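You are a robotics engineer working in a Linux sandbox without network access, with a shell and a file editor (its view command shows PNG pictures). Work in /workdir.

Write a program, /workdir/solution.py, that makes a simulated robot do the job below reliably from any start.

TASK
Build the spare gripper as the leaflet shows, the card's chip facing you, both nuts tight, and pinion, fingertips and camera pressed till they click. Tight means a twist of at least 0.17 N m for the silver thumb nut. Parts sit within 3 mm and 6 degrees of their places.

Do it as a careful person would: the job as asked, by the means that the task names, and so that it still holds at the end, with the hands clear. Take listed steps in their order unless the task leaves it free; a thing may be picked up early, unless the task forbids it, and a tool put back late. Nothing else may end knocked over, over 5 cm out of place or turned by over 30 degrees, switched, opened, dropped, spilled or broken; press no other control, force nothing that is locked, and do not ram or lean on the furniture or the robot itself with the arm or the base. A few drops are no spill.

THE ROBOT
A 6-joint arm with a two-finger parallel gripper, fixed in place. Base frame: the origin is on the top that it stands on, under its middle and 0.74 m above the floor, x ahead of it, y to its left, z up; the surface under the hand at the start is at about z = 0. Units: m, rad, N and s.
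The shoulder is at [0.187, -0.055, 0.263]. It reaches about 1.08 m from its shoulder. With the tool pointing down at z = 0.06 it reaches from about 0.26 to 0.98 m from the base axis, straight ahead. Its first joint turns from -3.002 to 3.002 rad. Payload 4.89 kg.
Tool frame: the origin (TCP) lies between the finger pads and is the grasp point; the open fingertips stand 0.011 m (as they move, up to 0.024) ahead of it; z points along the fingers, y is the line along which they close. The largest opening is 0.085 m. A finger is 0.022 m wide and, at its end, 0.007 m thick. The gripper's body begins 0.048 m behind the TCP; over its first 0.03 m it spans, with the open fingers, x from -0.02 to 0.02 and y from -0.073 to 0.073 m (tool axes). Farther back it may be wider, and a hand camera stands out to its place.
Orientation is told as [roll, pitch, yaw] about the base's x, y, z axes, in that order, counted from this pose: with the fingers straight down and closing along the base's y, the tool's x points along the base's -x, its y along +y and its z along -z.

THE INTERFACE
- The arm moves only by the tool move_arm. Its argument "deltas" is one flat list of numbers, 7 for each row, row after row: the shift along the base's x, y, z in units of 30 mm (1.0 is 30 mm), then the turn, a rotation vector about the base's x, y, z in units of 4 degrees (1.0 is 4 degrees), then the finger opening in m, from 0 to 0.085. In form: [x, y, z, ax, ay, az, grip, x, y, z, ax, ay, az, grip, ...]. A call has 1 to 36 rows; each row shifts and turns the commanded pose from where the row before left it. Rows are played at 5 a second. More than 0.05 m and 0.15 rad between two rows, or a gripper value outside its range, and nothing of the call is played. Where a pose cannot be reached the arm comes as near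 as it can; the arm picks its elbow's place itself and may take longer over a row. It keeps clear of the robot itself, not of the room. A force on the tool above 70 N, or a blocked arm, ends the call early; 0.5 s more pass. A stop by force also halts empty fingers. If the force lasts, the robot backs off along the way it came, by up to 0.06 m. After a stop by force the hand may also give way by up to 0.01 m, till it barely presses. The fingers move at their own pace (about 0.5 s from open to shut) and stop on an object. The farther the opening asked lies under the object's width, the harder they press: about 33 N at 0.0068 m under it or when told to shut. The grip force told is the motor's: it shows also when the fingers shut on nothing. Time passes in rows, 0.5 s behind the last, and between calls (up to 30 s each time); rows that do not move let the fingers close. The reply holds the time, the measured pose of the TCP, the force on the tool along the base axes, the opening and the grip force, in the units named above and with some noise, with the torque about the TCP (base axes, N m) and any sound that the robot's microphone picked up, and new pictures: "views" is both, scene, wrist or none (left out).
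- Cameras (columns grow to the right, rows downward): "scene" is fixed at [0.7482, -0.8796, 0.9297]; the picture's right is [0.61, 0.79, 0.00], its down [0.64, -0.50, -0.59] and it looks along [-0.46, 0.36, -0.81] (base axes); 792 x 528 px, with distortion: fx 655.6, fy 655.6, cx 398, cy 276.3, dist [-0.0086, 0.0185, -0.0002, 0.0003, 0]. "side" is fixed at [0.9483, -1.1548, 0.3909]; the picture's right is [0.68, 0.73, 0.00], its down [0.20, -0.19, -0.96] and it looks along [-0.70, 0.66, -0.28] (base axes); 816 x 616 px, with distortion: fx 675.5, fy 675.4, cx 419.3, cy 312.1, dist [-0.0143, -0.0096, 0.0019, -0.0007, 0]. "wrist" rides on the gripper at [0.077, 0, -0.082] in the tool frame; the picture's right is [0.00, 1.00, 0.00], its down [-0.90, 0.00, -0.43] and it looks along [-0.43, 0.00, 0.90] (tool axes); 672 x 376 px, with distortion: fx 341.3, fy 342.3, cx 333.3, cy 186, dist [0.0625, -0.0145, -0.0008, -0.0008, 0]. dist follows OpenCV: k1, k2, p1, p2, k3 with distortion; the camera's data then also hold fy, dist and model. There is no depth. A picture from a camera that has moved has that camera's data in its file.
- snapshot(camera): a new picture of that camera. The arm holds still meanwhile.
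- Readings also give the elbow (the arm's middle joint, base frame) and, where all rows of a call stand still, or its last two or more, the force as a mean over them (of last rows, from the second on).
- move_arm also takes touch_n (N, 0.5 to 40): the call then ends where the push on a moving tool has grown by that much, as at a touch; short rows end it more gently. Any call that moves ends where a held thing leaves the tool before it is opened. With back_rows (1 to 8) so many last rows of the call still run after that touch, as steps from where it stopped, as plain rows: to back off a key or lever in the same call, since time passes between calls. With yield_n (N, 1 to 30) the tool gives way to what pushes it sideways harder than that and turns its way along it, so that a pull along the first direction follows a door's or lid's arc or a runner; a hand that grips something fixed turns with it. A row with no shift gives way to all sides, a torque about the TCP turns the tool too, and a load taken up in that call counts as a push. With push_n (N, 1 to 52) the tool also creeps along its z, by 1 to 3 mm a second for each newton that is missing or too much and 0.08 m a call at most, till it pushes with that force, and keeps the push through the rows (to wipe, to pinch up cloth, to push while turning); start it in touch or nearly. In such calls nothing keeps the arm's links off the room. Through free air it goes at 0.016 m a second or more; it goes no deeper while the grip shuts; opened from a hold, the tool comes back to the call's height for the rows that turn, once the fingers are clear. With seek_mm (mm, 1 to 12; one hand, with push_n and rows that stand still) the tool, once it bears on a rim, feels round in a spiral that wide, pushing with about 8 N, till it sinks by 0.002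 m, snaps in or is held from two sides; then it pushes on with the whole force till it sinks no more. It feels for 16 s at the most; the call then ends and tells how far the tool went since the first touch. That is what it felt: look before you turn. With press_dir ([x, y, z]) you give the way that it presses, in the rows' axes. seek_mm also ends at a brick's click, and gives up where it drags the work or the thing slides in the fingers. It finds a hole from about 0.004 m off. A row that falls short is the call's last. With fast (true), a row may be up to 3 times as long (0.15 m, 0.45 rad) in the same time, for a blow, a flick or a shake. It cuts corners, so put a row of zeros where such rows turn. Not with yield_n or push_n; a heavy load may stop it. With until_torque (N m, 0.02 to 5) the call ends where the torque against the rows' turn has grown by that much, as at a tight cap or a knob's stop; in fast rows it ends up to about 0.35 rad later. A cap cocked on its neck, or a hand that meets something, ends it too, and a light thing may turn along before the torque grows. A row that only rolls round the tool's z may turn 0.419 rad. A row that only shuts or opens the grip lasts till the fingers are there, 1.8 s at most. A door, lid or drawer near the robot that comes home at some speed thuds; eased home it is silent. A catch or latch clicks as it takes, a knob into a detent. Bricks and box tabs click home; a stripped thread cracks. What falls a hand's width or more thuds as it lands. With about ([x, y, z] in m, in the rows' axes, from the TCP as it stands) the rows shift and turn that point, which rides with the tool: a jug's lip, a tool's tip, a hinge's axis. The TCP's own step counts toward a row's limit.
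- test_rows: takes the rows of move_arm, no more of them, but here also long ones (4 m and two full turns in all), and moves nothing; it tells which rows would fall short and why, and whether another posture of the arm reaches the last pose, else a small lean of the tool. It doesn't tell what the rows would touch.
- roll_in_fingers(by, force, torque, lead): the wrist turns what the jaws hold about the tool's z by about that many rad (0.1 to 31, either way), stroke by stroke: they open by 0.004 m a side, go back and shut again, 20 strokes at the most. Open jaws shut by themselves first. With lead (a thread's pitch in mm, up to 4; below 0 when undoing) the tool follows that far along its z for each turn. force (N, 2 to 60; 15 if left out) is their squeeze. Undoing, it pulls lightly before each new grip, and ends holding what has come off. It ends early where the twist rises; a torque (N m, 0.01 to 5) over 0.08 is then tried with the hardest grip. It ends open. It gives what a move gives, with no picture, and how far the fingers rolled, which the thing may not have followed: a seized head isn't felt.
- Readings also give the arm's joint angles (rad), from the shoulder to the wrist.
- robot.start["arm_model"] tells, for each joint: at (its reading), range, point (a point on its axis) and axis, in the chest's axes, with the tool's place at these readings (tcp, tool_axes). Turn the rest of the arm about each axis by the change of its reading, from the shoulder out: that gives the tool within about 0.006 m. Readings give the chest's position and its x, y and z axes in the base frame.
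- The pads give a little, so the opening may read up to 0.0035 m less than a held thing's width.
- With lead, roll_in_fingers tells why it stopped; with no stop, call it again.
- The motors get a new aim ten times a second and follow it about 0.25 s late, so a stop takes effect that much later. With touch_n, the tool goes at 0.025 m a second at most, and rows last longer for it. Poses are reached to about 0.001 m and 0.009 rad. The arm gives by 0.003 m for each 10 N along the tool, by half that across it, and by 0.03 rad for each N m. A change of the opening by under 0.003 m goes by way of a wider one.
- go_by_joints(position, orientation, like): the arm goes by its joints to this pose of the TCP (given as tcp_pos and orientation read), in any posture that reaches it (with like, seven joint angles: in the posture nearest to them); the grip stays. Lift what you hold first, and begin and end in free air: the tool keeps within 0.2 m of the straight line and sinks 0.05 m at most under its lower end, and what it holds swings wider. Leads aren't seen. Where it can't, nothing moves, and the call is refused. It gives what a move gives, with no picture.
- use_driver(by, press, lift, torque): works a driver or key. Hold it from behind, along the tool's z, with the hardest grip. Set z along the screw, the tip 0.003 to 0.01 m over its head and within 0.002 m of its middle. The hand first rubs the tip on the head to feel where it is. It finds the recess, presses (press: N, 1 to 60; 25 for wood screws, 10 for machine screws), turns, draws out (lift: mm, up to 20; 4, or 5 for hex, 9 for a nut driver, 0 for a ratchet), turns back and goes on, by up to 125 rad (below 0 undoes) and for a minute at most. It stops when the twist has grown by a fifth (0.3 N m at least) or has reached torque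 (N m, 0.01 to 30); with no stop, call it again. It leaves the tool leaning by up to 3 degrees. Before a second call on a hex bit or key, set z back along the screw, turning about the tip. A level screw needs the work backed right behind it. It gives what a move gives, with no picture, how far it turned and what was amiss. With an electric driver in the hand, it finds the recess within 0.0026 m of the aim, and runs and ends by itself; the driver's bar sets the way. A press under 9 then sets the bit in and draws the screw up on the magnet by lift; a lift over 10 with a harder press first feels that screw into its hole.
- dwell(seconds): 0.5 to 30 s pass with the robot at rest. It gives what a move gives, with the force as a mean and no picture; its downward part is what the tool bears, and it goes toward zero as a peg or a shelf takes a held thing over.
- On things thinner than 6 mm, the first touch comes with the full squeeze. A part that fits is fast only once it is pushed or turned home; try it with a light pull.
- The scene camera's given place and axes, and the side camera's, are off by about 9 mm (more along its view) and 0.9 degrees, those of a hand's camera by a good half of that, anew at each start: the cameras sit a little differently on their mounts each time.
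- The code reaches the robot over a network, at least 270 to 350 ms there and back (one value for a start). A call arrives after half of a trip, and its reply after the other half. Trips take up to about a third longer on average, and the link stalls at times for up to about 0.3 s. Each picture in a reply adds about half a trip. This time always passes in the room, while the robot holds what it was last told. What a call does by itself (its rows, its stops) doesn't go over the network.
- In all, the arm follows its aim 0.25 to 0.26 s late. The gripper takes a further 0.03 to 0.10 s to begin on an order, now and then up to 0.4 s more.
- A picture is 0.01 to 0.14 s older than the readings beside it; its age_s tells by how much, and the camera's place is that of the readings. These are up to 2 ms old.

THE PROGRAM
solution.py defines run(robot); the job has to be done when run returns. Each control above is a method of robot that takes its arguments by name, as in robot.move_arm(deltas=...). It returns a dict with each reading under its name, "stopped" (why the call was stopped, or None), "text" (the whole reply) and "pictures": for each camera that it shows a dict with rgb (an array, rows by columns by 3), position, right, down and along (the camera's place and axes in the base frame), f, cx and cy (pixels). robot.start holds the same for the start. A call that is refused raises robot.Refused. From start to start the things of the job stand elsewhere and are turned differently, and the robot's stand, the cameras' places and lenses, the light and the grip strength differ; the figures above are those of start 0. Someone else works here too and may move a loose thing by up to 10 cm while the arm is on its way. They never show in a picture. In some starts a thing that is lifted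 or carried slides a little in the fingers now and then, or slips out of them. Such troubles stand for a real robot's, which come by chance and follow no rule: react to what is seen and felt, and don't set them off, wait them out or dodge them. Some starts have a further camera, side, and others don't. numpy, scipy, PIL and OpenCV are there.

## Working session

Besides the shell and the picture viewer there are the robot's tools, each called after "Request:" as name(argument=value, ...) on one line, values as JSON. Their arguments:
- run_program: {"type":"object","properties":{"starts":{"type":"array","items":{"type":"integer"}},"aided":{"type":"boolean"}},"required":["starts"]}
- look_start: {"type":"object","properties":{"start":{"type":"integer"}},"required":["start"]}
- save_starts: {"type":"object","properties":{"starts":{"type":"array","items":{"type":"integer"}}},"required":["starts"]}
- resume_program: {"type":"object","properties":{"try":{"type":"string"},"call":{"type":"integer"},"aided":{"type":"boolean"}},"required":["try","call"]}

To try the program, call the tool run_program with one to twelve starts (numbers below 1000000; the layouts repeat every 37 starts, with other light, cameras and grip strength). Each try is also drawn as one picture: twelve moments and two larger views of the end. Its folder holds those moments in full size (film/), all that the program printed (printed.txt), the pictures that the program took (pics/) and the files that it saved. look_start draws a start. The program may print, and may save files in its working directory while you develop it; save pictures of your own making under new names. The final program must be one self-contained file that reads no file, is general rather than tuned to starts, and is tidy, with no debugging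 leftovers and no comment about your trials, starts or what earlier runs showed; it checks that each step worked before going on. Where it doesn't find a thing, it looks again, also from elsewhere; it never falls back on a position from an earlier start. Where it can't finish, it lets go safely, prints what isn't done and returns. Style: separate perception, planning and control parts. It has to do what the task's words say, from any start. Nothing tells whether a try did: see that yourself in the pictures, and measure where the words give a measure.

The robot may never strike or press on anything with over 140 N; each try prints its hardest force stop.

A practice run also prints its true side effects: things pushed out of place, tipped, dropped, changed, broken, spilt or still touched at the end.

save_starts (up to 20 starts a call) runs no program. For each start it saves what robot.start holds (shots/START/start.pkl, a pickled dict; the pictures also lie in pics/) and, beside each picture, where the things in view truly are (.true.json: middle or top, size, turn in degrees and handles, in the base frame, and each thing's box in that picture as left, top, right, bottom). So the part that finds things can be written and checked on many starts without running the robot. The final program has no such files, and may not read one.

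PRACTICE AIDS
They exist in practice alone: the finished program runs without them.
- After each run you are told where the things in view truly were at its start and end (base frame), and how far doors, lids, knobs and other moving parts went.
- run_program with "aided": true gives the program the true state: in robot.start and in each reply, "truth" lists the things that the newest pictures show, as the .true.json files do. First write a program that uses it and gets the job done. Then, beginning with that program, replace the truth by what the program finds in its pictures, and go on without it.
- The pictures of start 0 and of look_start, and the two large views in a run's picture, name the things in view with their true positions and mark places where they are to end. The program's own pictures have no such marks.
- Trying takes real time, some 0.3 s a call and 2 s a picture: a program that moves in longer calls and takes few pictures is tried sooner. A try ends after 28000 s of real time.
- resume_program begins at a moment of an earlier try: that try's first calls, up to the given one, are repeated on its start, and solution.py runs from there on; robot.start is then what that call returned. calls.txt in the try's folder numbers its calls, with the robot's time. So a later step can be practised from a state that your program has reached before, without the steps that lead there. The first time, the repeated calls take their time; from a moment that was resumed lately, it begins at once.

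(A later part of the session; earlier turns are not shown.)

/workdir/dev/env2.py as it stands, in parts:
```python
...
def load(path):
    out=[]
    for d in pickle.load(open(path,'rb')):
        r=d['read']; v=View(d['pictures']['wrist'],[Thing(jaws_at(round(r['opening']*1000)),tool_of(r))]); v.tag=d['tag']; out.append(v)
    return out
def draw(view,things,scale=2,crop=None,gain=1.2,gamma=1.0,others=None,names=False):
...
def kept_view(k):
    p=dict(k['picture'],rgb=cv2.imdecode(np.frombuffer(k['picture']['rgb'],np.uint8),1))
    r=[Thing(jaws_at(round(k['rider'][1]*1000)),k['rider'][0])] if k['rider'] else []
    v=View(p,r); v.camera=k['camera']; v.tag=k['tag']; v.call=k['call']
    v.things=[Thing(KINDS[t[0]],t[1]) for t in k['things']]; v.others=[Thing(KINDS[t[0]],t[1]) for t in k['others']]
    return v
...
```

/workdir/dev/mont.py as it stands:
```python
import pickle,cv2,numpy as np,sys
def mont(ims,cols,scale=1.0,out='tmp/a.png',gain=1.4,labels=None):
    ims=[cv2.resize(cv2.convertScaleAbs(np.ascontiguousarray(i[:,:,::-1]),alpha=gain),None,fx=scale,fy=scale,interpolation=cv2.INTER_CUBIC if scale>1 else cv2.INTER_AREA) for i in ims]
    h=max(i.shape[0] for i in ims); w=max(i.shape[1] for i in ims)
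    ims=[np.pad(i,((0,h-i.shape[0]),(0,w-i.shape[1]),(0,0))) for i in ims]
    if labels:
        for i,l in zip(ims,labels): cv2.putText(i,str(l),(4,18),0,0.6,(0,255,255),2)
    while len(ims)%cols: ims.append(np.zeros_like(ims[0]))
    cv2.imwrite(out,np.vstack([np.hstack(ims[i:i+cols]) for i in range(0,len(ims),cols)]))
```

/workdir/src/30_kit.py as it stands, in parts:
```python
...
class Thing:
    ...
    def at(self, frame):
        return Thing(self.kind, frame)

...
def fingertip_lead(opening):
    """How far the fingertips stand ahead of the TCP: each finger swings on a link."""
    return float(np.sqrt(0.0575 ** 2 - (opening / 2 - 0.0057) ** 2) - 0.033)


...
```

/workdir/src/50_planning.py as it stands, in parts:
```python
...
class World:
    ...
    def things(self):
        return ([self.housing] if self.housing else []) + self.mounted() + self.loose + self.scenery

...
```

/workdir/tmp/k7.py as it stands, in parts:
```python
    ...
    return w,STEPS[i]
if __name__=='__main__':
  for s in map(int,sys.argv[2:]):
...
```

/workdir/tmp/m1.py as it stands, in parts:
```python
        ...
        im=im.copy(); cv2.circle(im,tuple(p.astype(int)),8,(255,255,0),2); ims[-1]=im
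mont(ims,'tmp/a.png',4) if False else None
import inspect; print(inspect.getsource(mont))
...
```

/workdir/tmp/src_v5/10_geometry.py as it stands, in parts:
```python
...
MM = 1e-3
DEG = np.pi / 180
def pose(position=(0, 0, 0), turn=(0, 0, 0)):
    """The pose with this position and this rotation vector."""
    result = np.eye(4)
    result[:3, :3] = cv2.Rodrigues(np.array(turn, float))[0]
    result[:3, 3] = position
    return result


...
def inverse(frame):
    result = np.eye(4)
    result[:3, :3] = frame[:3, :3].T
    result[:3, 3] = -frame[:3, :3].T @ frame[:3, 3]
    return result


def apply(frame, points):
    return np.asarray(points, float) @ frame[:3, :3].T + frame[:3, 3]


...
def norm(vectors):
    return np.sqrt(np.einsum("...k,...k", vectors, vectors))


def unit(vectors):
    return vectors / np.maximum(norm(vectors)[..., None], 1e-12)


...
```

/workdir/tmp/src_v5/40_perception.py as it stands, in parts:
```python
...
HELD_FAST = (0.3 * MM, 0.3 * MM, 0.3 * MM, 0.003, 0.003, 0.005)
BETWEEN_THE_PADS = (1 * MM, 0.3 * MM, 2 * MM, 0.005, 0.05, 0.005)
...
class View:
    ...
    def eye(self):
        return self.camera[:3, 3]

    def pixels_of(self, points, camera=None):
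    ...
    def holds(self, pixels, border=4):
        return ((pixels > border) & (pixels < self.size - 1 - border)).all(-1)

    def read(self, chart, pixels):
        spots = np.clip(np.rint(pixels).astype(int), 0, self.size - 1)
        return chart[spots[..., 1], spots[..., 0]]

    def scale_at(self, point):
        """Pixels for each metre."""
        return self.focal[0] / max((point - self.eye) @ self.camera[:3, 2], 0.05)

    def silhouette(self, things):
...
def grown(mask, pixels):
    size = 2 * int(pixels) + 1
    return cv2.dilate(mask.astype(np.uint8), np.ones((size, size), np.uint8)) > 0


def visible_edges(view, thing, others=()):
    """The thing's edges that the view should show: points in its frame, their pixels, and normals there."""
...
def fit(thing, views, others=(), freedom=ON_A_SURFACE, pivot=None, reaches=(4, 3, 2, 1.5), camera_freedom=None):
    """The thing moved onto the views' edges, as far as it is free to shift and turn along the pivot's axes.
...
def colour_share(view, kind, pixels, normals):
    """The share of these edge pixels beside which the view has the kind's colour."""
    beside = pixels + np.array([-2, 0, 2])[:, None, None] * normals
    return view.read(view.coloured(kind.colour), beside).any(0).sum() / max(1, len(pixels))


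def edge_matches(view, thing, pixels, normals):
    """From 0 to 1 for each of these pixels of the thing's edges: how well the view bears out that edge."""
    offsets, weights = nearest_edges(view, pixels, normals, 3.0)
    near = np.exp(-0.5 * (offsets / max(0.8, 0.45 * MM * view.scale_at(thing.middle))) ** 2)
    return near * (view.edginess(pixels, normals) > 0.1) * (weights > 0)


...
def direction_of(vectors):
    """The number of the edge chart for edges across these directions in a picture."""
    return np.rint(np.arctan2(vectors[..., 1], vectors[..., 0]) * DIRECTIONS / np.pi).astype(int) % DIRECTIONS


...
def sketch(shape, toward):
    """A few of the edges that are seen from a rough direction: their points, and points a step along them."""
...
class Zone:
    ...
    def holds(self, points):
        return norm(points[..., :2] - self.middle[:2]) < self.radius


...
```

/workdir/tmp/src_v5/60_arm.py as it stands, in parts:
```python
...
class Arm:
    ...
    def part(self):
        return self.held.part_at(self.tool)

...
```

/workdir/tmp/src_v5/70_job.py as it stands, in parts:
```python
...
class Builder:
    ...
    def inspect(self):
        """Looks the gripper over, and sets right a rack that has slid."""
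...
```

```bash
cd /workdir; cat src/70_job.py; cat dev/devtail.py dev/env2.py
```

```text
# ======================================================================================
# Control: the job
# ======================================================================================

MOVES_PER_STEP = 24
SEATED = 1.5 * MM  # a part that is felt to stand no higher than this is home
SLIDE_ALLOWED = 1.3 * MM


class Builder:
    """Takes the steps in their order; each is checked, and tried anew where it failed."""

    def __init__(self, robot):
        self.world = World()
        self.arm = Arm(robot, self.world)
        self.lookout = Lookout(self.arm, self.world, robot.start)
        self.tried = []  # the tool poses at which, in this step, the fingers have gone for a part
        self.misses = 0  # how often the part in the hand has failed to go in
        self.has_slid = False  # the part in the hand has moved between the pads
        self.missing = None  # where to look first for the step's part, if it has gone astray

    def build(self):
        self.lookout.survey()
        for step in STEPS:
            self.mount(step)
        self.inspect()

    def mount(self, step):
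        if step.name in self.world.done: return  # DEV
        checkpoint(self, step.name)  # DEV
        self.arm.fastened, self.tried, hindrances = False, [], 0
        for _ in range(MOVES_PER_STEP):
            self.arm.wary = hindrances > 0
            try:
                if self.arm.held:
                    self.deliver(step)
                elif self.missing is not None:
                    self.find_again(step)
                else:
                    self.fetch(step)
            except Lost as lost:
                trace("LOST", lost.place / MM)  # DEV
                self.missing = lost.place
            except Hindered:
                trace("HINDERED", __import__("sys").exc_info()[1], self.arm.tool[:3, 3] / MM)  # DEV
                hindrances += 1
                if hindrances > 3:
                    raise
            if step.name in self.world.done:
                return
        raise Trouble(f"the {step.name} would not go into its place")

    # ---- picking up

    def first_in_reach(self, stances, shunned=()):
        """The first of the stances that the arm can travel to, and that is like none of the shunned poses; or None."""
        shunned = list(shunned)
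        for stance in itertools.islice(stances, 600):
            if not any(alike(stance.tool, tool, 12 * MM, 7 * DEG) for tool in shunned):
                if self.arm.can_travel(stance.tool):
                    return stance
                shunned.append(stance.tool)
        return None

    def find_again(self, step):
        """Finds a part that has gone astray; it may have fallen into its own place."""
        if norm((self.missing - self.world.goal(step).middle)[:2]) < 0.02:
            self.accept(step, self.views_of(step))
        else:
            self.lookout.search(step.kind, self.missing)
            self.missing = None

    def fetch(self, step):
        """Picks up a part for the step."""
        arm = self.arm
        if not any(thing.kind is step.kind for thing in self.world.loose):
            self.lookout.search(step.kind, apply(self.world.housing.frame, (0.1, 0, 0)))
        pick = (self.first_in_reach(picks_for(arm.model, self.world, step), self.tried)
                or self.first_in_reach(picks_for(arm.model, self.world, step)))
        if pick is None:
            raise Trouble(f"the {step.kind.name} can't be gripped where it lies")
        self.tried.append(pick.tool)
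        trace(step.name, "pick", pick.part.middle / MM, "w", pick.grip.width / MM, "yaw", yaw_of(pick.tool) / DEG, "lean", lean_of(pick.tool) / DEG, pick.grip.merit, pick.merit)  # DEV
        try:
            self.grasp(pick)
        except Lost:
            self.world.loose.remove(pick.site.part)
            raise
        self.world.loose.remove(pick.site.part)
        self.misses, self.has_slid = 0, False
        if step.kind in SLOTS and slant_of(arm.part.frame) < 20 * DEG:
            arm.move(shifted(arm.aim, 18 * MM * arm.part.frame[:3, 2]))
        arm.rise(picture=True)

    def sight(self, part, sure):
        """The part as the present picture shows it. It counts as lost if it should be seen and is not."""
        view, things = self.lookout.look(), self.world.things
        seen = refit(part, [view], things)
        mark = support(seen, [view], things, unseen=None)
        trace("  sight", (seen.middle - part.middle) / MM, mark)  # DEV
        keep("sight", view, [seen], things)  # DEV
        if mark is not None and mark < sure:
            raise Lost(part.middle)
        return seen if mark is not None and mark > 0.35 else part

    def grasp(self, pick):
        """Comes down round a part, looking at it on the way, and closes on it."""
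        arm, grip = self.arm, pick.grip
        arm.travel(arm.above(pick.tool), pick.opening, picture=True)
        part = self.sight(pick.part, 0.3)
        hover = part.corners[:, 2].max() + 0.012 - lowest(hand_at(pick.tool, pick.opening))
        for height in (hover, 0.0):
            tool = raised(part.frame @ grip.tool, height)
            if not arm.move(tool, touch_n=6, picture=height > 0) and arm.tool[2, 3] > tool[2, 3] + 1.5 * MM:
                arm.rise()
                raise Lost(part.middle)
            if height == 0:
                arm.settle(tool, within=0.7 * MM)
            part = self.sight(part, 0.15)
        arm.set_opening(0.0)
        trace("  closed", arm.opening / MM, arm.force)  # DEV
        if abs(arm.opening - grip.width) > 3.5 * MM:
            arm.set_opening(pick.opening)
            raise Lost(part.middle)
        arm.held = grip.as_seen(arm.tool, part)

    def grip_has_changed(self):
        """Checks in the present picture how the part lies in the hand, and takes note of any change."""
        arm, view = self.arm, self.lookout.look()
        before = arm.held
        slid = find_slid(arm.part, view, arm.held.pivot_at(arm.tool))
        keep("hold", view, [arm.part])  # DEV
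        if slid:
            arm.held, self.has_slid = arm.held.as_seen(arm.tool, slid), True
            trace("  SLID", (inverse(arm.held.tool) @ before.tool)[:3, 3] / MM, turn_between(before.tool, arm.held.tool) / DEG, support(slid, [view]))  # DEV
        if arm.held.kind is CARD and chip_is_opposite(arm.part, [view]):
            arm.held = arm.held.turned_round()
            trace("  card turned round")  # DEV
        return arm.held is not before

    # ---- putting down

    def deliver(self, step):
        """Takes the held part to its place; where this grip doesn't allow that, to a free spot for a new grip."""
        arm = self.arm
        self.grip_has_changed()
        sites = list(targets(self.world, step))
        if self.misses >= (1 if self.has_slid else 3) and step.kind.stands:
            sites = sites[1:]
        put = self.first_in_reach(puts_for(arm.model, self.world, sites, arm.held))
        if put is None:
            raise Trouble(f"the {step.kind.name} can't be put down as it is held")
        trace("  put", "goal" if put.site.step else "BENCH", put.part.frame[2, :3], "yaw", yaw_of(put.tool) / DEG, "lean", lean_of(put.tool) / DEG, put.merit)  # DEV
        arm.travel(arm.above(put.tool), picture=True)
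        if self.grip_has_changed():
            return
        if put.site.step:
            self.insert(step, put)
        else:
            self.set_down(put.tool)
            raise Lost(put.part.middle)

    def set_down(self, tool):
        """Lowers the held part onto the bench, which it meets a little under this pose, and lets go."""
        arm = self.arm
        if arm.move(raised(tool, 4 * MM), touch_n=4):
            arm.lower(SET_DOWN_DROP + 8 * MM, 2)
        arm.ease()
        arm.let_go(3 * MM)
        arm.move(raised(arm.aim, 0.04), touch_n=6)

    def insert(self, step, put):
        """Lines the held part up over its place, presses it home and lets go. It stays held if it won't go in."""
        arm, world = self.arm, self.world
        foot = inverse(arm.held.tool)[:3, 3]
        slide = self.measure_slide(step.side, [self.lookout.look()]) if step.side else np.zeros(3)
        goal = world.goal(step)
        aside = apply(upright(0, 0, 0, 2.4 * self.misses), (min(self.misses, 1) * 1.5 * MM, 0, 0))
        mouth = shifted(put.tool, slide + aside + (0, 0, (step.depth + 3) * MM))
        arm.move(mouth, touch_n=5)
        arm.settle(mouth, foot)
        if self.grip_has_changed():
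            arm.rise(picture=True)
            return
        arm.fastened = False
        if not self.press_home(step, goal):
            self.misses += 1
            arm.ease()
            arm.rise(picture=True)
            return
        arm.ease()
        if step.side:
            self.slide_home(step)
        arm.let_go(PUT_GAPS[0])
        self.missing = goal.middle
        if step.fixing == "screws":
            self.tighten(step, THREAD_LENGTH)
        else:
            arm.move(raised(arm.aim, 0.06), picture=True)
        self.accept(step, [self.lookout.look()])

    def press_home(self, step, goal):
        """Lowers the held part and feels for its place. True if it has gone in."""
        arm = self.arm
        seat = goal.frame[2, 3] + (THREAD_LENGTH if step.fixing == "screws" else 0.0)

        def gap():
            return lowest([arm.part]) - seat if step.kind.reversible else arm.part.frame[2, 3] - seat

        arm.lower(gap() + 3 * MM, 4)
        trace("  touch", gap() / MM, arm.force, arm.fastened)  # DEV
        for _ in range(4):
            if arm.push(8) < MM or gap() < 0.5 * MM:
                break
        trace("  push", gap() / MM, arm.force, arm.fastened)  # DEV
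        if gap() > SEATED:
            arm.push(10, seek_mm=3)
            trace("  seek", gap() / MM, arm.force, arm.fastened, arm.reply["stopped"])  # DEV
        if step.fixing == "clicks" and not arm.fastened and abs(gap()) < 4 * MM:
            arm.push(14)
            trace("  harder", gap() / MM, arm.force, arm.fastened)  # DEV
        is_centred = norm((arm.part.frame - goal.frame)[:2, 3]) < 3.2 * MM
        if (is_centred and -2 * SEATED < gap() < SEATED) or arm.fastened:
            return True
        views, things = [self.lookout.look()], self.world.things
        seen = find_on_seat(goal, step.depth * MM, views, things)
        trace("  by sight", (seen.frame[2, 3] - seat) / MM, support(seen, views, things), support(arm.part, views, things))  # DEV
        keep("pressed", views[0], [seen], things)  # DEV
        is_low = abs(seen.frame[2, 3] - seat) < max(2.5, 0.25 * step.depth) * MM
        return is_low and support(seen, views, things) > max(0.55, support(arm.part, views, things) - 0.1)

    def upright_hand(self, step, height, opening):
        """The upright tool pose on the axis of the step's part, with the fingertips this high over its foot."""
        foot = self.world.goal(step).frame[:3, 3]
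        return tool_pose(foot + (0, 0, height + fingertip_lead(opening)), yaw_of(self.arm.aim))

    def tighten(self, step, height):
        """Screws down a nut that stands so high over its seat, till it is tight."""
        arm, width = self.arm, np.ptp(NUT.shape.corners[:, 0])
        seated = self.upright_hand(step, 8 * MM, width)
        tool = raised(seated, height)
        if lean_of(arm.aim) > 3 * DEG or norm(arm.aim[:3, 3] - tool[:3, 3]) > 0.012:
            arm.travel(raised(tool, 0.025), width + 10 * MM)
        arm.move(tool, touch_n=6)
        arm.settle(tool)
        for _ in range(8):
            arm.screw(25, NUT_TORQUE, THREAD_PITCH_MM)
            height = arm.tool[2, 3] - seated[2, 3]
            trace("  screw", (arm.tool - seated)[:3, 3] / MM, arm.force, arm.reply["stopped"])  # DEV
            if arm.fastened and height > 3 * MM:
                arm.screw(-np.pi, NUT_TORQUE, -THREAD_PITCH_MM)
            elif arm.fastened or height < -3 * MM:
                break
        arm.move(raised(arm.aim, 0.06), picture=True)

    def press_on(self, step):
        """Presses a part with the shut fingers till it clicks."""
        arm = self.arm
        arm.travel(self.upright_hand(step, step.kind.shape.high[2] + 0.015, 0.0), 0.0)
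        arm.lower(0.02, 4)
        for force in (15, 25, 35):
            if not arm.fastened:
                arm.push(force)
                trace("  PRESS", force, arm.tool[2, 3] / MM, arm.fastened)  # DEV
        arm.rise()
        if not arm.fastened:
            raise Trouble(f"the {step.name} does not click")

    # ---- checking

    def views_of(self, step):
        return self.lookout.look_round(self.world.goal(step).middle, leans=(0, 15 * DEG))

    def accept(self, step, views):
        """Counts the step as done if its part is seen in its place; else fastens it, or finds where it is."""
        world = self.world
        if step.side and len(views) > 1:
            self.measure_slide(step.side, views)
        goal, things = world.goal(step), world.things
        part = find_on_seat(goal, step.depth * MM, views, things)
        mark, height = support(part, views, things), part.frame[2, 3] - goal.frame[2, 3]
        trace("  placed", (part.frame - goal.frame)[:3, 3] / MM, mark, len(views), self.arm.fastened)  # DEV
        for view in views: keep("placed", view, [part], things)  # DEV
        if len(views) == 1 and (mark < 0.45 or height > 2 * MM):
            return
        if mark < 0.35:
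            self.lookout.search(step.kind, goal.middle)
        elif step.fixing == "clicks" and not self.arm.fastened and height < 5 * MM:
            return self.press_on(step)
        elif step.fixing == "screws" and not self.arm.fastened and height < THREAD_LENGTH + 2 * MM:
            return self.tighten(step, height)
        elif step.kind is CARD and chip_is_opposite(part, views, things):
            world.loose.append(part.at(part.frame @ upright(0, 0, 0, np.pi)))
        elif height > 2.5 * MM:
            world.loose.append(part)
        else:
            world.done.append(step.name)
        self.missing = None

    def measure_slide(self, side, views):
        """Notes how far a rack has slid, from what the views show of it and its parts. Returns the change."""
        world, shifts = self.world, []
        things, along = world.things, world.housing.frame[:3, 1]
        for part in world.mounted(side)[:2]:
            pivot = shifted(world.housing.frame, part.middle - world.housing.frame[:3, 3])
            seen = fit(part, views, things, ON_ITS_RUNNER, pivot, reaches=(8, 4, 2, 1.5))
            if support(seen, views, things) > 0.45:
                shifts.append((seen.middle - part.middle) @ along)
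        change = np.mean(shifts) if shifts else 0.0
        world.slides[side] += change
        trace("  slide", side, np.array(shifts) / MM, world.slides[side] / MM)  # DEV
        return change * along

    def slide_home(self, step):
        """Moves the held part, and the rack that it slides with, along the runner to its place."""
        arm, world = self.arm, self.world
        world.slides[step.side] = 0.0
        along = world.housing.frame[:3, 1]
        for _ in range(5):
            way = (world.goal(step).middle - arm.part.middle) @ along
            if abs(way) < 0.4 * MM:
                break
            arm.play([shifted(arm.aim, 0.75 * np.clip(way, -2 * MM, 2 * MM) * along)], touch_n=6)
        world.slides[step.side] = (arm.part.middle - world.goal(step).middle) @ along
        trace("  slid home", way / MM, arm.force)  # DEV

    def inspect(self):
        """Looks the gripper over, and sets right a rack that has slid."""
        world = self.world
        checkpoint(self, "inspect")  # DEV
        for attempt in range(3):
            views = self.lookout.look_round(apply(world.housing.frame, (0, 0, 0.1)), 0.24, (-10 * DEG, 0))
            for side in world.slides:
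                self.measure_slide(side, views)
            astray = [step for step in STEPS if step.kind is TIP and abs(world.slides[step.side]) > SLIDE_ALLOWED]
            for view in views: keep("inspect", view, world.things)  # DEV
            if not astray or attempt == 2:
                break
            for step in astray:
                self.nudge(step)
        things = world.things
        for step in STEPS:
            if support(fit(world.goal(step), views, things, ON_ITS_SEAT), views, things, unseen=1.0) < 0.15:
                world.done.remove(step.name)
        trace("inspect", [f"{t.kind.name[:4]}{support(fit(t, views, world.things, ON_ITS_SEAT), views, world.things, -1):.2f}" for t in world.mounted()])  # DEV

    def nudge(self, step):
        """Takes hold of a mounted part and slides it, with its rack, to its place."""
        arm, world = self.arm, self.world
        site = next(targets(world, step))
        for pick in itertools.islice(transfers(arm.model, world, [site.part], site, FIRM), 1):
            self.grasp(pick)
            self.slide_home(step)
            arm.let_go(PUT_GAPS[0])
            arm.rise()

    def leave(self):
        """Puts down what is still in the hand, and takes the hand away from the work."""
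        arm, world = self.arm, self.world
        if arm.held:
            step = next(step for step in STEPS if step.name not in world.done)
            put = self.first_in_reach(puts_for(arm.model, world, list(targets(world, step))[1:], arm.held))
            tool = put.tool if put else shifted(arm.aim, np.r_[world.free_spot(), 0] - arm.part.middle)
            tool = raised(tool, max(0.0, SET_DOWN_DROP - lowest(arm.carried(tool))))
            arm.travel(arm.above(tool))
            self.set_down(tool)
        if world.housing:
            arm.travel(tool_pose(apply(world.housing.frame, (0.12, 0, 0.28)), yaw_of(arm.aim)))


def run(robot):
    builder = Builder(robot)
    for part_of_job in (builder.build, builder.leave):
        try:
            part_of_job()
        except (Trouble, Hindered, Lost) as trouble:
            print("Stopped:", trouble)
    undone = [step.name for step in STEPS if step.name not in builder.world.done]
    print("Not done: " + ", ".join(undone) if undone else "The gripper is built.")


# ---- development harness
import pickle as _pickle, time as _time, base64 as _b64, traceback as _tb
_KEPT=[]; _LINES=[]; _CALLS=[0]; _T0=_time.time(); _SHOW=[]
KINDS={k.name:k for k in (HOUSING,HOLDER,MOTOR,PINION,SPACER,ROLLER,STOP,RACK,COVER,NUT,BRACKET,CARD,FINGER,TIP,CAMERA,LEAFLET,BASE_PLATE)}
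def _fmt(x):
    if isinstance(x,(float,np.floating)): return f"{x:.2f}"
    if isinstance(x,(list,tuple,np.ndarray)): return "["+" ".join(_fmt(v) if not isinstance(v,(float,np.floating)) or abs(v)<1 else f"{v:.1f}" for v in x)+"]"
    return str(x)
def trace(*a): _LINES.append(f"{_CALLS[0]:4d} "+" ".join(_fmt(x) for x in a))
_PLAIN=('time','tcp_pos','orientation','force','moment','opening','finger_force','joint angles','elbow','chest position','chest axes','mean force','joints allow','stopped in row','hardest press','stops so far')
_REPLIES=[]
def trace_reply(r):
    _REPLIES.append((_CALLS[0],{k:v for k,v in r.items() if k not in('pictures',)}))
    ex=[l[:230] for l in r['text'].split('\n') if not l.startswith(_PLAIN) or (l.startswith('stopped in row') and 'as much as was asked' not in l)]
    if ex: trace("     >",*ex)
def _pack(t): return (t.kind.name,t.frame,getattr(t.kind,'opening',None))
def keep(tag,view,things,others=()):
    _KEPT.append(dict(tag=tag,call=getattr(view,'call',_CALLS[0]),picture=view.picture,camera=view.camera,rider=getattr(view,'hand',None),things=[_pack(t) for t in things],others=[_pack(t) for t in others]))
_view_init=View.__init__
def _init(self,picture,riders=(),*a,**k):
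    _view_init(self,picture,riders,*a,**k); self.call=_CALLS[0]
    self.picture=dict(picture,rgb=cv2.imencode('.png',picture['rgb'])[1].tobytes())
    self.hand=(riders[0].frame,_REPLIES[-1][1]['opening']) if len(riders) else None
View.__init__=_init
_STATES={}
def _state(v):
    if isinstance(v,Thing): return ('thing',v.kind.name,v.frame.tolist())
    if isinstance(v,np.ndarray): return ('array',v.tolist())
    if isinstance(v,dict): return ('dict',{k:_state(x) for k,x in v.items()})
    if isinstance(v,list): return ('list',[_state(x) for x in v])
    return ('plain',float(v) if isinstance(v,np.floating) else v)
def _unstate(s):
    if s[0]=='thing': return Thing(KINDS[s[1]],np.array(s[2]))
    if s[0]=='array': return np.array(s[1])
    if s[0]=='dict': return {k:_unstate(x) for k,x in s[1].items()}
    if s[0]=='list': return [_unstate(x) for x in s[1]]
    return s[1]
def checkpoint(b,name):
    _STATES[name]=dict(call=_CALLS[0],world={k:_state(v) for k,v in vars(b.world).items()},lookout={k:_state(getattr(b.lookout,k)) for k in('bench_middle','mount','correction')},arm={k:_state(getattr(b.arm,k)) for k in('aim','doubt','asked_opening')},start=_START[0])
class _Counting:
    def __init__(s,robot): s._r=robot; s.start=robot.start; s.Refused=robot.Refused
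    def __getattr__(s,n):
        f=getattr(s._r,n)
        def g(**k):
            _CALLS[0]+=1; return f(**k)
        return g
_START=[None]; _run=run; _RESUME=None; _EXPERIMENT=None
def run(robot):
    robot=_Counting(robot)
    try:
        if _RESUME:
            _CALLS[0]=_RESUME['call']; _START[0]=_RESUME['start']
            def resumed(b,robot):
                robot.start=dict(robot.start,**_RESUME['start'])
                b.world=World(**{k:_unstate(v) for k,v in _RESUME['world'].items()}); b.arm=Arm(robot,b.world)
                b.lookout=Lookout.__new__(Lookout); b.lookout.arm=b.arm; b.lookout.world=b.world; b.misses=0; b.tried=[]; b.has_slid=False; b.missing=None
                for part in('lookout','arm'):
                    for k,v in _RESUME[part].items(): setattr(getattr(b,part),k,_unstate(v))
            Builder.__init__=resumed; Lookout.survey=lambda self:None
        else: _START[0]={k:robot.start[k] for k in('arm_model','chest position')}
        if _EXPERIMENT: _EXPERIMENT(Builder(robot))
        else: _run(robot)
    except Exception:
        trace(_tb.format_exc()); print(_tb.format_exc()[-600:])
    finally:
        trace('real time',_time.time()-_T0,'cpu',_time.process_time(),'rss',__import__('resource').getrusage(0).ru_maxrss//1024)
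        open('trace.txt','w').write("\n".join(_LINES)+"\n")
        _pickle.dump(dict(kept=_KEPT,states=_STATES,replies=_REPLIES),open('dev.pkl','wb'))
import sys,pickle,json,glob,time; sys.path.insert(0,'/workdir/dev')
for f in sorted(glob.glob('/workdir/src/*.py')): exec(compile(open(f).read(),f,'exec'))
from mont import mont
np.set_printoptions(precision=1,suppress=True,linewidth=170)
def tool_of(read):
    T=np.eye(4); T[:3,:3]=Rotation.from_euler('xyz',read['orientation']).as_matrix()@FINGERS_DOWN[:3,:3]; T[:3,3]=read['tcp_pos']; return T
def load(path):
    out=[]
    for d in pickle.load(open(path,'rb')):
        r=d['read']; v=View(d['pictures']['wrist'],[Thing(jaws_at(round(r['opening']*1000)),tool_of(r))]); v.tag=d['tag']; out.append(v)
    return out
def draw(view,things,scale=2,crop=None,gain=1.2,gamma=1.0,others=None,names=False):
    im=(255*(np.clip(view.image,0,255)/255.)**gamma).astype(np.uint8)
    im=cv2.resize(cv2.convertScaleAbs(im,alpha=gain),None,fx=scale,fy=scale,interpolation=cv2.INTER_CUBIC)
    al=[np.zeros((0,2))]
    for t in things:
        _,uv,n=visible_edges(view,t,things if others is None else others); al.append(uv)
        for p in uv: cv2.circle(im,tuple(((p+0.5)*scale*4-2).astype(int)),3,(255,0,255),-1,cv2.LINE_AA,2)
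        if names and len(uv): cv2.putText(im,t.kind.name[:6],tuple((uv.max(0)*scale).astype(int)),0,0.5,(255,255,0),1)
    if crop:
        al=np.vstack(al)
        if len(al)==0: return im[:10,:10]
        lo=np.maximum((al.min(0)-crop)*scale,0).astype(int); hi=((al.max(0)+crop)*scale).astype(int); im=im[lo[1]:hi[1],lo[0]:hi[0]]
    return im
NAMES={'gear motor':MOTOR,'teal cover plate':COVER,'blue spacer':SPACER,'steel roller':ROLLER,'red end stop':STOP,'toothed rack':RACK,'orange finger':FINGER,'green circuit card':CARD,'camera bracket':BRACKET,'brass pinion':PINION,'rubber fingertip':TIP}
def truth(s):
    return [Thing(NAMES[t['name']],upright(*t['centre'][:2],t['foot_top_z'][0],t['yaw']*DEG)) for t in json.load(open(f'/workdir/shots/{s}/pics/000_scene.true.json'))['things']]
KINDS={k.name:k for k in (HOUSING,HOLDER,MOTOR,PINION,SPACER,ROLLER,STOP,RACK,COVER,NUT,BRACKET,CARD,FINGER,TIP,CAMERA,LEAFLET,BASE_PLATE)}
def unstate(s):
    if s[0]=='thing': return Thing(KINDS[s[1]],np.array(s[2]))
    if s[0]=='array': return np.array(s[1])
    if s[0]=='dict': return {k:unstate(x) for k,x in s[1].items()}
    if s[0]=='list': return [unstate(x) for x in s[1]]
    return s[1]
def devpkl(run): return pickle.load(open(f'/workdir/runs/{run}/dev.pkl','rb'))
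def kept_view(k):
    p=dict(k['picture'],rgb=cv2.imdecode(np.frombuffer(k['picture']['rgb'],np.uint8),1))
    r=[Thing(jaws_at(round(k['rider'][1]*1000)),k['rider'][0])] if k['rider'] else []
    v=View(p,r); v.camera=k['camera']; v.tag=k['tag']; v.call=k['call']
    v.things=[Thing(KINDS[t[0]],t[1]) for t in k['things']]; v.others=[Thing(KINDS[t[0]],t[1]) for t in k['others']]
    return v
def kept(run,tag=None,lo=0,hi=10**9): return [kept_view(k) for k in devpkl(run)['kept'] if tag in (None,k['tag']) and lo<=k['call']<=hi]
def state(run,name):
    s=devpkl(run)['states'][name]; return {k:unstate(v) for k,v in s['builder'].items()},ArmModel(s['start'])

def world_at(run,name):
    s=devpkl(run)['states'][name]; return World(**{k.replace('scenery','leaflets'):unstate(v) for k,v in s['world'].items()}),ArmModel(s['start'])
def trace(*a): pass
def keep(*a): pass
```

```bash
cd /workdir; cat tmp/l1.py; cat dev/sub.py; python3 - <<'E'
import pickle,collections
H=pickle.load(open('tmp/holds.pkl','rb'))
print(collections.Counter(h['kind'] for h in H))
print([(h['run'],h['kind'],h['slid'],len(h['ks'])) for h in H if h['slid']])
print(H[0].keys(),H[0]['ks'][0].keys(), collections.Counter(h['easy'] for h in H))
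E
```

```text
exec(open('dev/env2.py').read())
import os
def explained(view,thing):
    pts,px,n=visible_edges(view,thing)
    if len(px)==0: return 0,0,0
    off,w=nearest_edges(view,px,n,3.0); sc=view.scale_at(thing.middle)
    m=np.exp(-0.5*(off/max(0.8,0.45*MM*sc))**2)*(view.edginess(px,n)>0.1)*(w>0)
    wt=1/np.maximum(0,1-cdist(px,px)/(thing.kind.shape.spacing*sc)).sum(1)*thing.kind.shape.spacing/MM
    return (m*wt).sum(),wt.sum(),colour_share(view,thing.kind,px,n)
out=[]
runs=[r for r in sorted(os.listdir('runs')) if r.startswith(('020','021','024','025')) and os.path.exists(f'runs/{r}/dev.pkl')]
for run in runs[int(sys.argv[1])::2]:
    D=devpkl(run); tr=open(f'runs/{run}/trace.txt').read(); slidcalls={int(l.split()[0]) for l in tr.split('\n') if 'SLID' in l}
    prev=None
    for k in D['kept']:
        if k['tag']!='hold' or k['call']==prev: continue
        prev=k['call']
        if k['call'] not in slidcalls and (k['call']*7)%3: continue
        v=kept_view(k); part=v.things[0]; tool=k['rider'][0]
        loc=apply(inverse(tool)@part.frame,part.kind.shape.surface_points); lead=fingertip_lead(k['rider'][1]); ins=loc[(abs(loc[:,0])<0.011)&(loc[:,2]<lead)&(abs(loc[:,1])>k['rider'][1]/2-0.003)]
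        pivot=tool@pose((ins.mean(0) if len(ins) else np.array([0,0,lead-0.005]))*(1,0,1))
        stayed=fit(part,[v],freedom=HELD_FAST,pivot=pivot,reaches=(3,2,1.5))
        c=[fit(part.at(m@inverse(pivot)@part.frame),[v],(),BETWEEN_THE_PADS,m,(3,2,1.5)) for m in [pivot]+slid_guesses(part,v,pivot,8)]
        def rec(t): return (*explained(v,t),support(t,[v]),(edge_marks(v,t,())-0.4).sum(),norm(v.pixels_of(t.corners)-v.pixels_of(part.corners)).max(),norm((t.frame-part.frame)[:2,3])/MM,norm(t.middle-part.middle)/MM,norm(turn_between(t.frame,part.frame))/DEG)
        out.append(dict(run=run,call=k['call'],kind=part.kind.name,fired=k['call'] in slidcalls,stayed=rec(stayed),c=[rec(t) for t in c],frames=[t.frame for t in c]))
pickle.dump(out,open(f'tmp/l1_{sys.argv[1]}.pkl','wb')); print(len(out))
def sub(f,a,b):
    f='/workdir/src/'+[n for n in sorted(__import__('os').listdir('/workdir/src')) if n.startswith(f)][0] if f[0].isdigit() else f
    s=open(f).read(); assert s.count(a)==1,(f,s.count(a),a); open(f,'w').write(s.replace(a,b))
Counter({'spacer': 31, 'roller': 31, 'rack': 31, 'end stop': 29, 'fingertip': 27, 'thumb nut': 26, 'finger': 25, 'bracket': 19, 'card': 18, 'motor': 15, 'pinion': 15, 'cover': 13, 'camera': 11})
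[('020_start11', 'rack', [238], 3), ('020_start11', 'finger', [433], 4), ('020_start3', 'thumb nut', [294], 3), ('020_start3', 'fingertip', [512, 514], 4), ('020_start6', 'rack', [235], 3), ('021_start14', 'rack', [215], 3), ('021_start14', 'rack', [244], 4), ('021_start18', 'rack', [272], 4), ('021_start29', 'pinion', [99], 3), ('024_start15', 'bracket', [41], 4), ('024_start16', 'bracket', [42, 44], 5), ('024_start17', 'bracket', [43], 3), ('024_start17', 'card', [67, 69], 5), ('024_start18', 'card', [65], 4), ('024_start24', 'bracket', [49], 6), ('026_start30', 'bracket', [251, 253], 4), ('026_start30', 'camera', [308], 6), ('027_start41', 'bracket', [352, 360], 6), ('027_start41', 'finger', [455], 6), ('027_start44', 'bracket', [324, 326, 328, 336], 8), ('027_start44', 'finger', [510], 6), ('027_start44', 'fingertip', [606], 4), ('027_start44', 'fingertip', [715], 4), ('027_start51', 'card', [370], 4), ('027_start54', 'bracket', [370], 4), ('027_start66', 'finger', [396], 4)]
dict_keys(['run', 'kind', 'slid', 'easy', 'ks']) dict_keys(['tag', 'call', 'picture', 'camera', 'rider', 'things', 'others']) Counter({True: 263, False: 28})
```

```bash
cd /workdir; export OMP_NUM_THREADS=1 OPENBLAS_NUM_THREADS=1; cat > tmp/n1.py <<'E'
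exec(open('dev/env2.py').read())
H=pickle.load(open('tmp/holds.pkl','rb'))
ims=[]
for run,kind,call in [('027_start44','fingertip',606),('027_start44','bracket',324),('027_start41','bracket',352)]:
    h=next(h for h in H if h['run']==run and call in h['slid'])
    for k in h['ks'][:4]:
        v=kept_view(k); im=draw(v,v.things,scale=3,crop=35,gain=1.3,gamma=0.7,others=[])
        cv2.putText(im,str(k['call']),(5,20),0,0.7,(255,255,0),2); ims.append(im)
cv2.imwrite('tmp/a.png',cv2.cvtColor(mont(ims,4),cv2.COLOR_RGB2BGR)) if False else None
import inspect; print(inspect.getsource(mont)); mont(ims,4)
E
python3 tmp/n1.py
```

```text
def mont(ims,cols,scale=1.0,out='tmp/a.png',gain=1.4,labels=None):
    ims=[cv2.resize(cv2.convertScaleAbs(np.ascontiguousarray(i[:,:,::-1]),alpha=gain),None,fx=scale,fy=scale,interpolation=cv2.INTER_CUBIC if scale>1 else cv2.INTER_AREA) for i in ims]
    h=max(i.shape[0] for i in ims); w=max(i.shape[1] for i in ims)
    ims=[np.pad(i,((0,h-i.shape[0]),(0,w-i.shape[1]),(0,0))) for i in ims]
    if labels:
        for i,l in zip(ims,labels): cv2.putText(i,str(l),(4,18),0,0.6,(0,255,255),2)
    while len(ims)%cols: ims.append(np.zeros_like(ims[0]))
    cv2.imwrite(out,np.vstack([np.hstack(ims[i:i+cols]) for i in range(0,len(ims),cols)]))
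```

View /workdir/tmp/a.png

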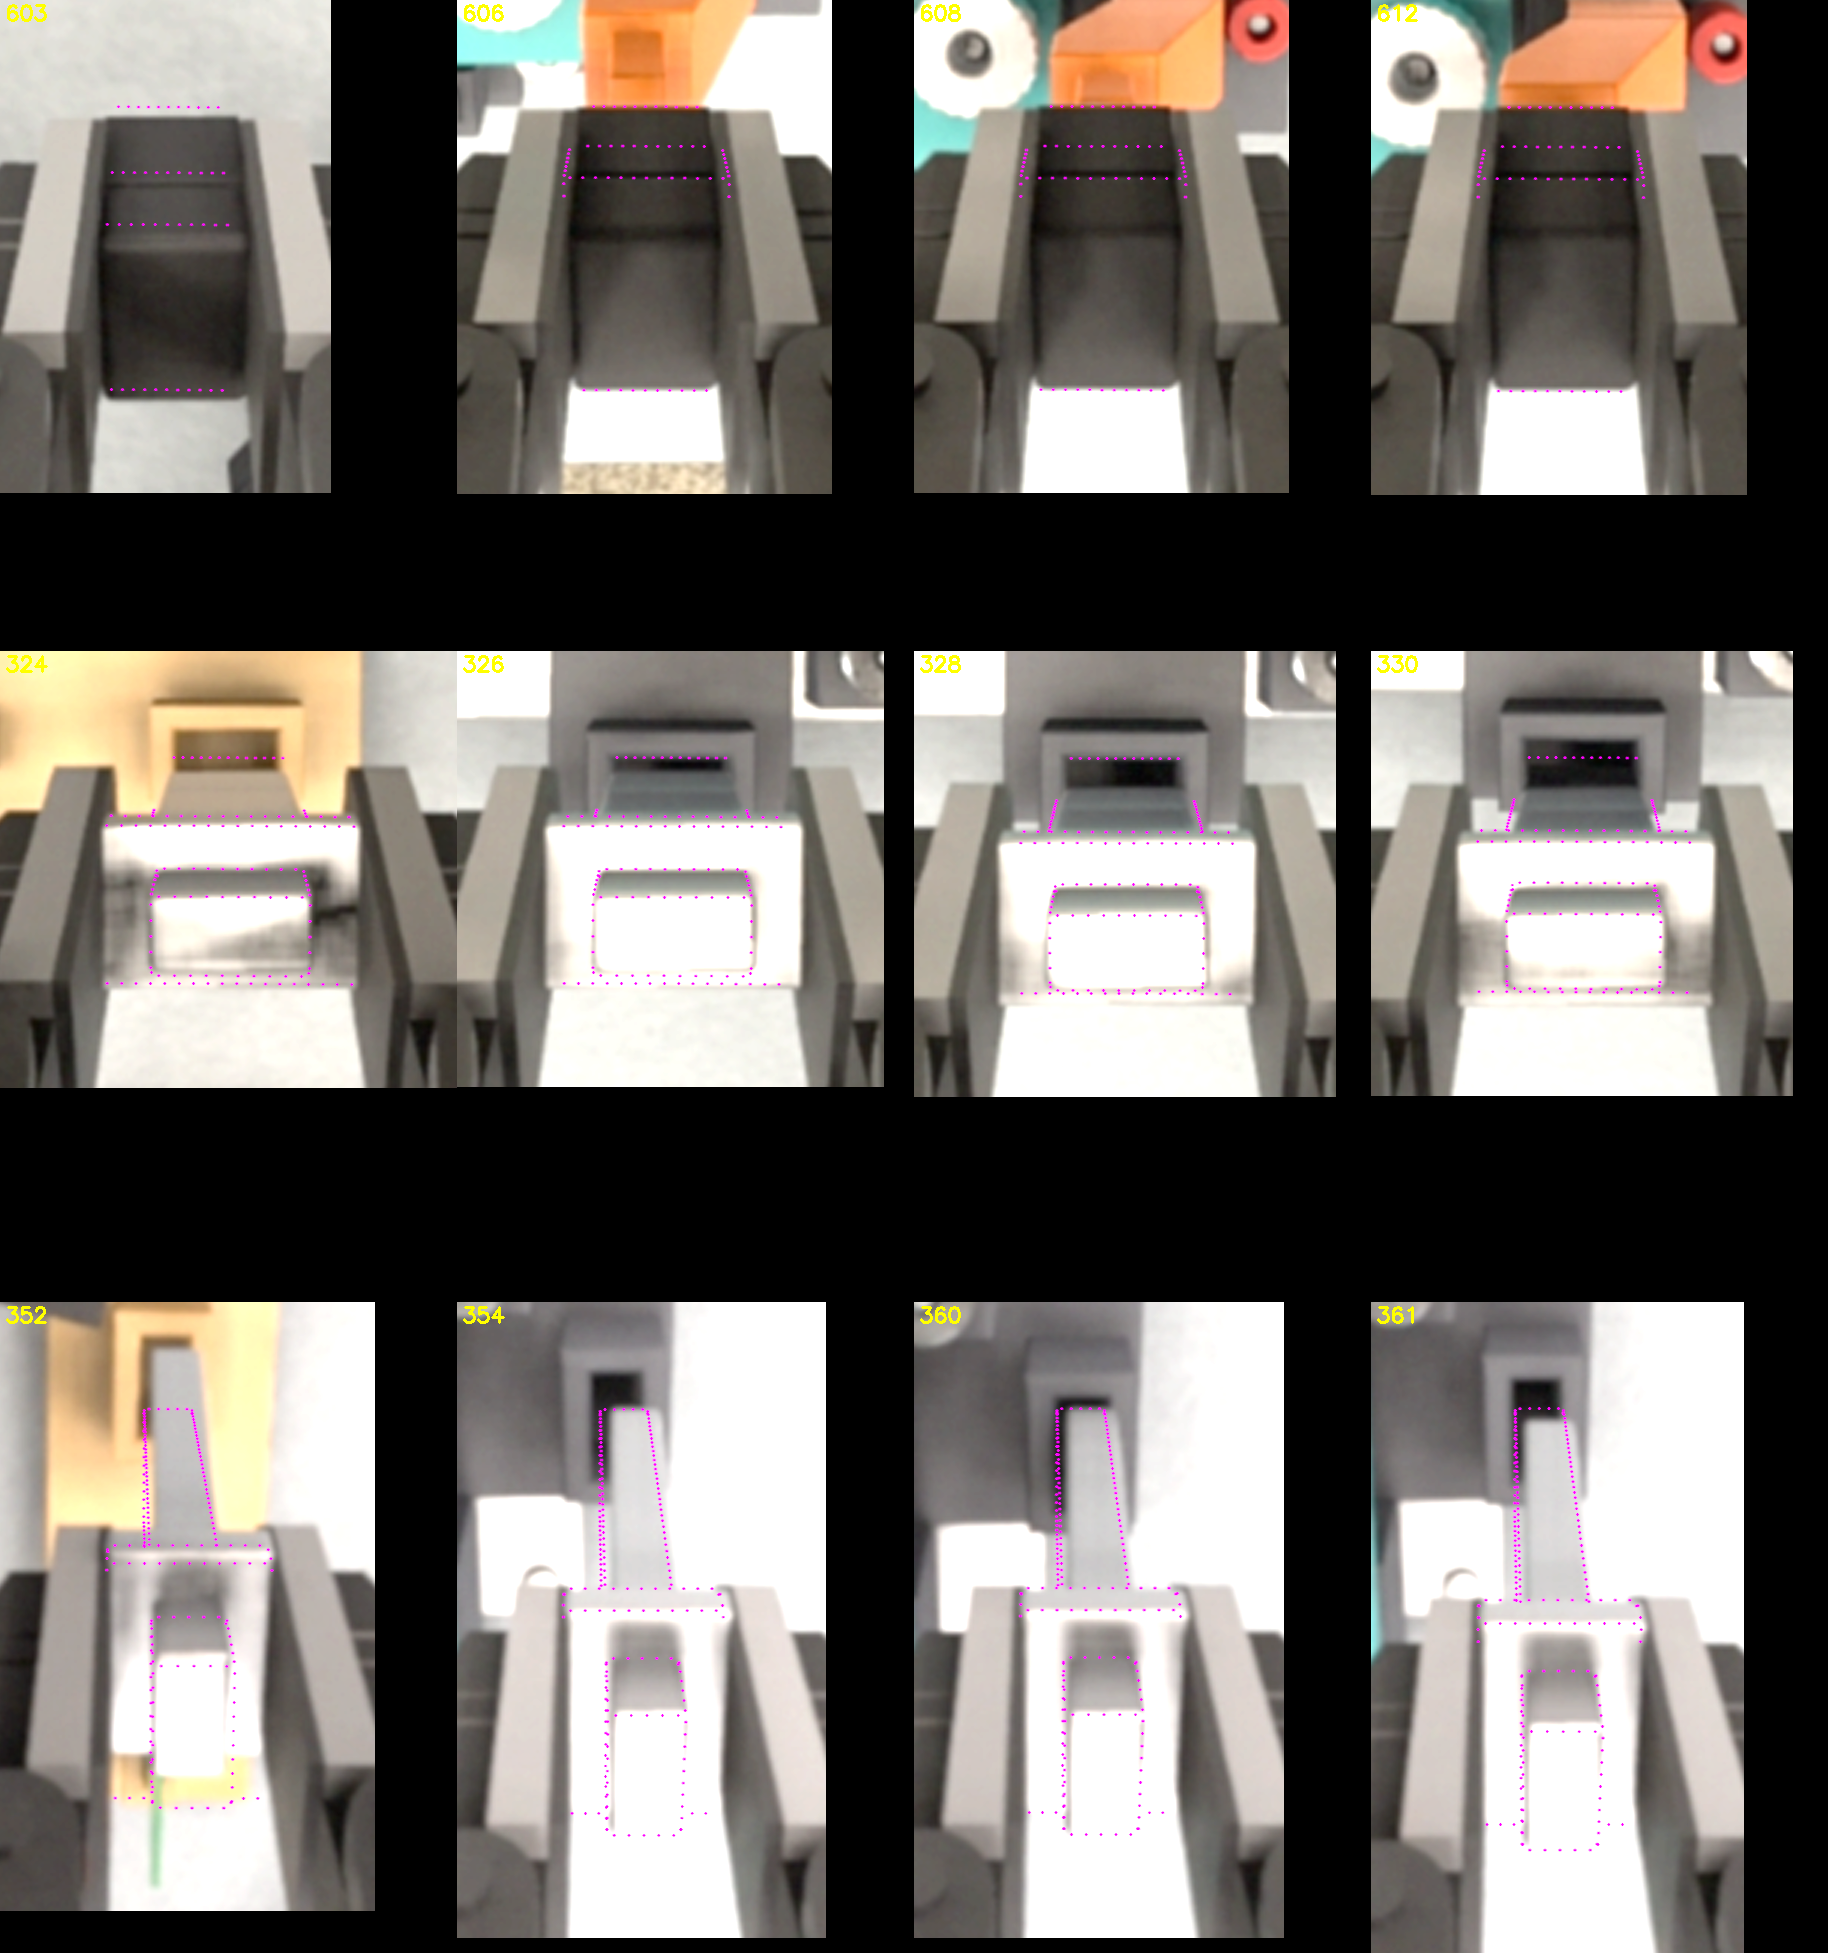

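```bash
cd /workdir; export OMP_NUM_THREADS=1 OPENBLAS_NUM_THREADS=1; cat > tmp/n2.py <<'E'
exec(open('dev/env2.py').read())
H=pickle.load(open('tmp/holds.pkl','rb'))
def rim(view):
    if not hasattr(view,'_rim'):
        m=view.silhouette(view.riders); view._rim=grown(m,2)&grown(~m,2)
    return view._rim
def hand_view(k):
    v=kept_view(k); tool=k['rider'][0]; v.camera=inverse(tool)@v.camera; v.riders=[r.at(np.eye(4)) for r in v.riders]
    v.part=v.things[0].at(inverse(tool)@v.things[0].frame); v.opening=k['rider'][1]; return v
def pivot_of(part,opening):
    loc=apply(part.frame,part.kind.shape.surface_points); lead=fingertip_lead(opening); ins=loc[(abs(loc[:,0])<0.011)&(loc[:,2]<lead)&(abs(loc[:,1])>opening/2-0.003)]
    return pose((ins.mean(0) if len(ins) else np.array([0,0,lead-0.005]))*(1,0,1))
def guesses2(part,views,pivot,count):
    view=views[0]
    toward = np.rint(5 * unit(view.eye - part.middle) @ part.frame[:3, :3]).astype(int)
    points = apply(inverse(pivot) @ part.frame, sketch(part.kind.shape, tuple(toward)))
    slides = np.array(list(itertools.product(np.arange(-8, 8.1, 0.8), (0,), np.arange(-6, 18.1, 1.0)))) * MM
    swings = np.arange(-20, 21, 2) * DEG
    charts=np.median([v.edge_charts for v in views],axis=0)*~rim(view)
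    marks = []
    for swing in swings:
        pixels, further = view.pixels_of(apply(pivot, apply(pose(turn=(0, swing, 0)), points)[:, None] + slides[:, None]))
        spots = np.clip(np.rint(pixels).astype(int), 0, view.size - 1)
        marks.append(charts[direction_of((further - pixels) @ ((0, 1), (-1, 0))),spots[...,1],spots[...,0]].mean(1)*(1-0.004*abs(swing)/DEG-0.005*norm(slides)/MM))
    chosen = []
    for index in np.argsort(-np.ravel(marks))[:400]:
        moved = pose(slides[index % len(slides)], (0, swings[index // len(slides)], 0))
        if all(norm(apply(moved - other, points[0])).max() > 3 * MM for other in chosen):
            chosen.append(moved)
    return [pivot @ moved for moved in chosen[:count]]
def lengths2(views,thing):
    view=views[0]
    _, pixels, normals = visible_edges(view, thing)
    own=~view.read(rim(view),pixels); pixels,normals=pixels[own],normals[own]
    if not len(pixels): return 0.,1.,0.,0.
    step = thing.kind.shape.spacing * view.scale_at(thing.middle)
    lengths = thing.kind.shape.spacing/MM / np.maximum(0, 1 - cdist(pixels, pixels) / step).sum(1)
    m=np.array([edge_matches(v,thing,pixels,normals) for v in views])
    return np.median(m,axis=0)@lengths, lengths.sum(), np.mean([colour_share(v,thing.kind,pixels,normals) for v in views]), m.min(0)@lengths
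def cands(part,views,pivot):
    stayed=fit(part,views,(),HELD_FAST,pivot,(3,2,1.5))
    c=[stayed]+[fit(part.at(m@inverse(pivot)@part.frame),views,(),BETWEEN_THE_PADS,m,(3,2,1.5)) for m in [pivot]+guesses2(part,views,pivot,6)]
    return [(t.frame,lengths2(views,t),norm(views[0].pixels_of(t.corners)-views[0].pixels_of(part.corners)).max()) for t in c]
if __name__=='__main__' and len(sys.argv)>1:
    rng=np.random.default_rng(int(sys.argv[1])); out=[]; t0=time.time()
    hs=[h for h in H if not h['slid']]
    hs=[h for i,h in enumerate(hs) if h['kind'] in('bracket','card','fingertip','camera','finger','pinion','cover','motor') or i%3==0]
    for h in hs[int(sys.argv[1])::2]:
        views=[hand_view(k) for k in h['ks'][:3]]; true=views[2].part; pv=pivot_of(true,views[0].opening)
        for j in range(3):
            d=np.zeros(3) if j==0 else np.array([rng.uniform(-4,4),rng.uniform(-1,5),rng.normal(0,2)]) if j==1 else np.array([rng.uniform(-6,6),rng.uniform(-3,12),rng.uniform(-10,10)])
            mv=pose((d[0]*MM,0,d[1]*MM),(0,d[2]*DEG,0))
            belief=true.at(pv@inverse(mv)@inverse(pv)@true.frame); pb=pv@inverse(mv); pb[:3,:3]=np.eye(3)
            out.append(dict(run=h['run'],call=h['ks'][0]['call'],kind=h['kind'],j=j,d=d,true=true.frame,belief=belief.frame,pivot=pb,multi=cands(belief,views,pb),single=cands(belief,views[1+j%2:2+j%2],pb)))
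    pickle.dump(out,open(f'tmp/n2_{sys.argv[1]}.pkl','wb')); print(len(out),time.time()-t0)
E
(timeout 560 python3 tmp/n2.py 0 & timeout 560 python3 tmp/n2.py 1; wait)
```

```text
(no output)
```

```bash
cd /workdir; export OMP_NUM_THREADS=1 OPENBLAS_NUM_THREADS=1; cat > tmp/n3.py <<'E'
import sys; sys.argv=sys.argv[:1]
exec(open('tmp/n2.py').read())
import cProfile,pstats
h=[h for h in H if h['kind']=='finger' and not h['slid']][0]
views=[hand_view(k) for k in h['ks'][:3]]; true=views[2].part; pv=pivot_of(true,views[0].opening)
cProfile.run('cands(true,views,pv)','tmp/prof'); pstats.Stats('tmp/prof').sort_stats('cumtime').print_stats(16)
E
timeout 100 python3 tmp/n3.py | tail -25
```

```text
         131984 function calls (131973 primitive calls) in 3.215 seconds

   Ordered by: cumulative time
   List reduced from 213 to 16 due to restriction <16>

   ncalls  tottime  percall  cumtime  percall filename:lineno(function)
        1    0.000    0.000    3.215    3.215 {built-in method builtins.exec}
        1    0.000    0.000    3.215    3.215 <string>:1(<module>)
        1    0.000    0.000    3.215    3.215 <string>:40(cands)
        1    0.093    0.093    2.414    2.414 <string>:13(guesses2)
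        3    0.776    0.259    1.118    0.373 /workdir/src/40_perception.py:95(edge_charts)
        8    0.012    0.002    0.527    0.066 /workdir/src/40_perception.py:218(fit)
       72    0.016    0.000    0.500    0.007 /workdir/src/40_perception.py:205(edge_equations)
     1069    0.212    0.000    0.339    0.000 /workdir/src/40_perception.py:43(pixels_of)
     5831    0.339    0.000    0.339    0.000 {method 'reduce' of 'numpy.ufunc' objects}
        8    0.002    0.000    0.267    0.033 <string>:31(lengths2)
```

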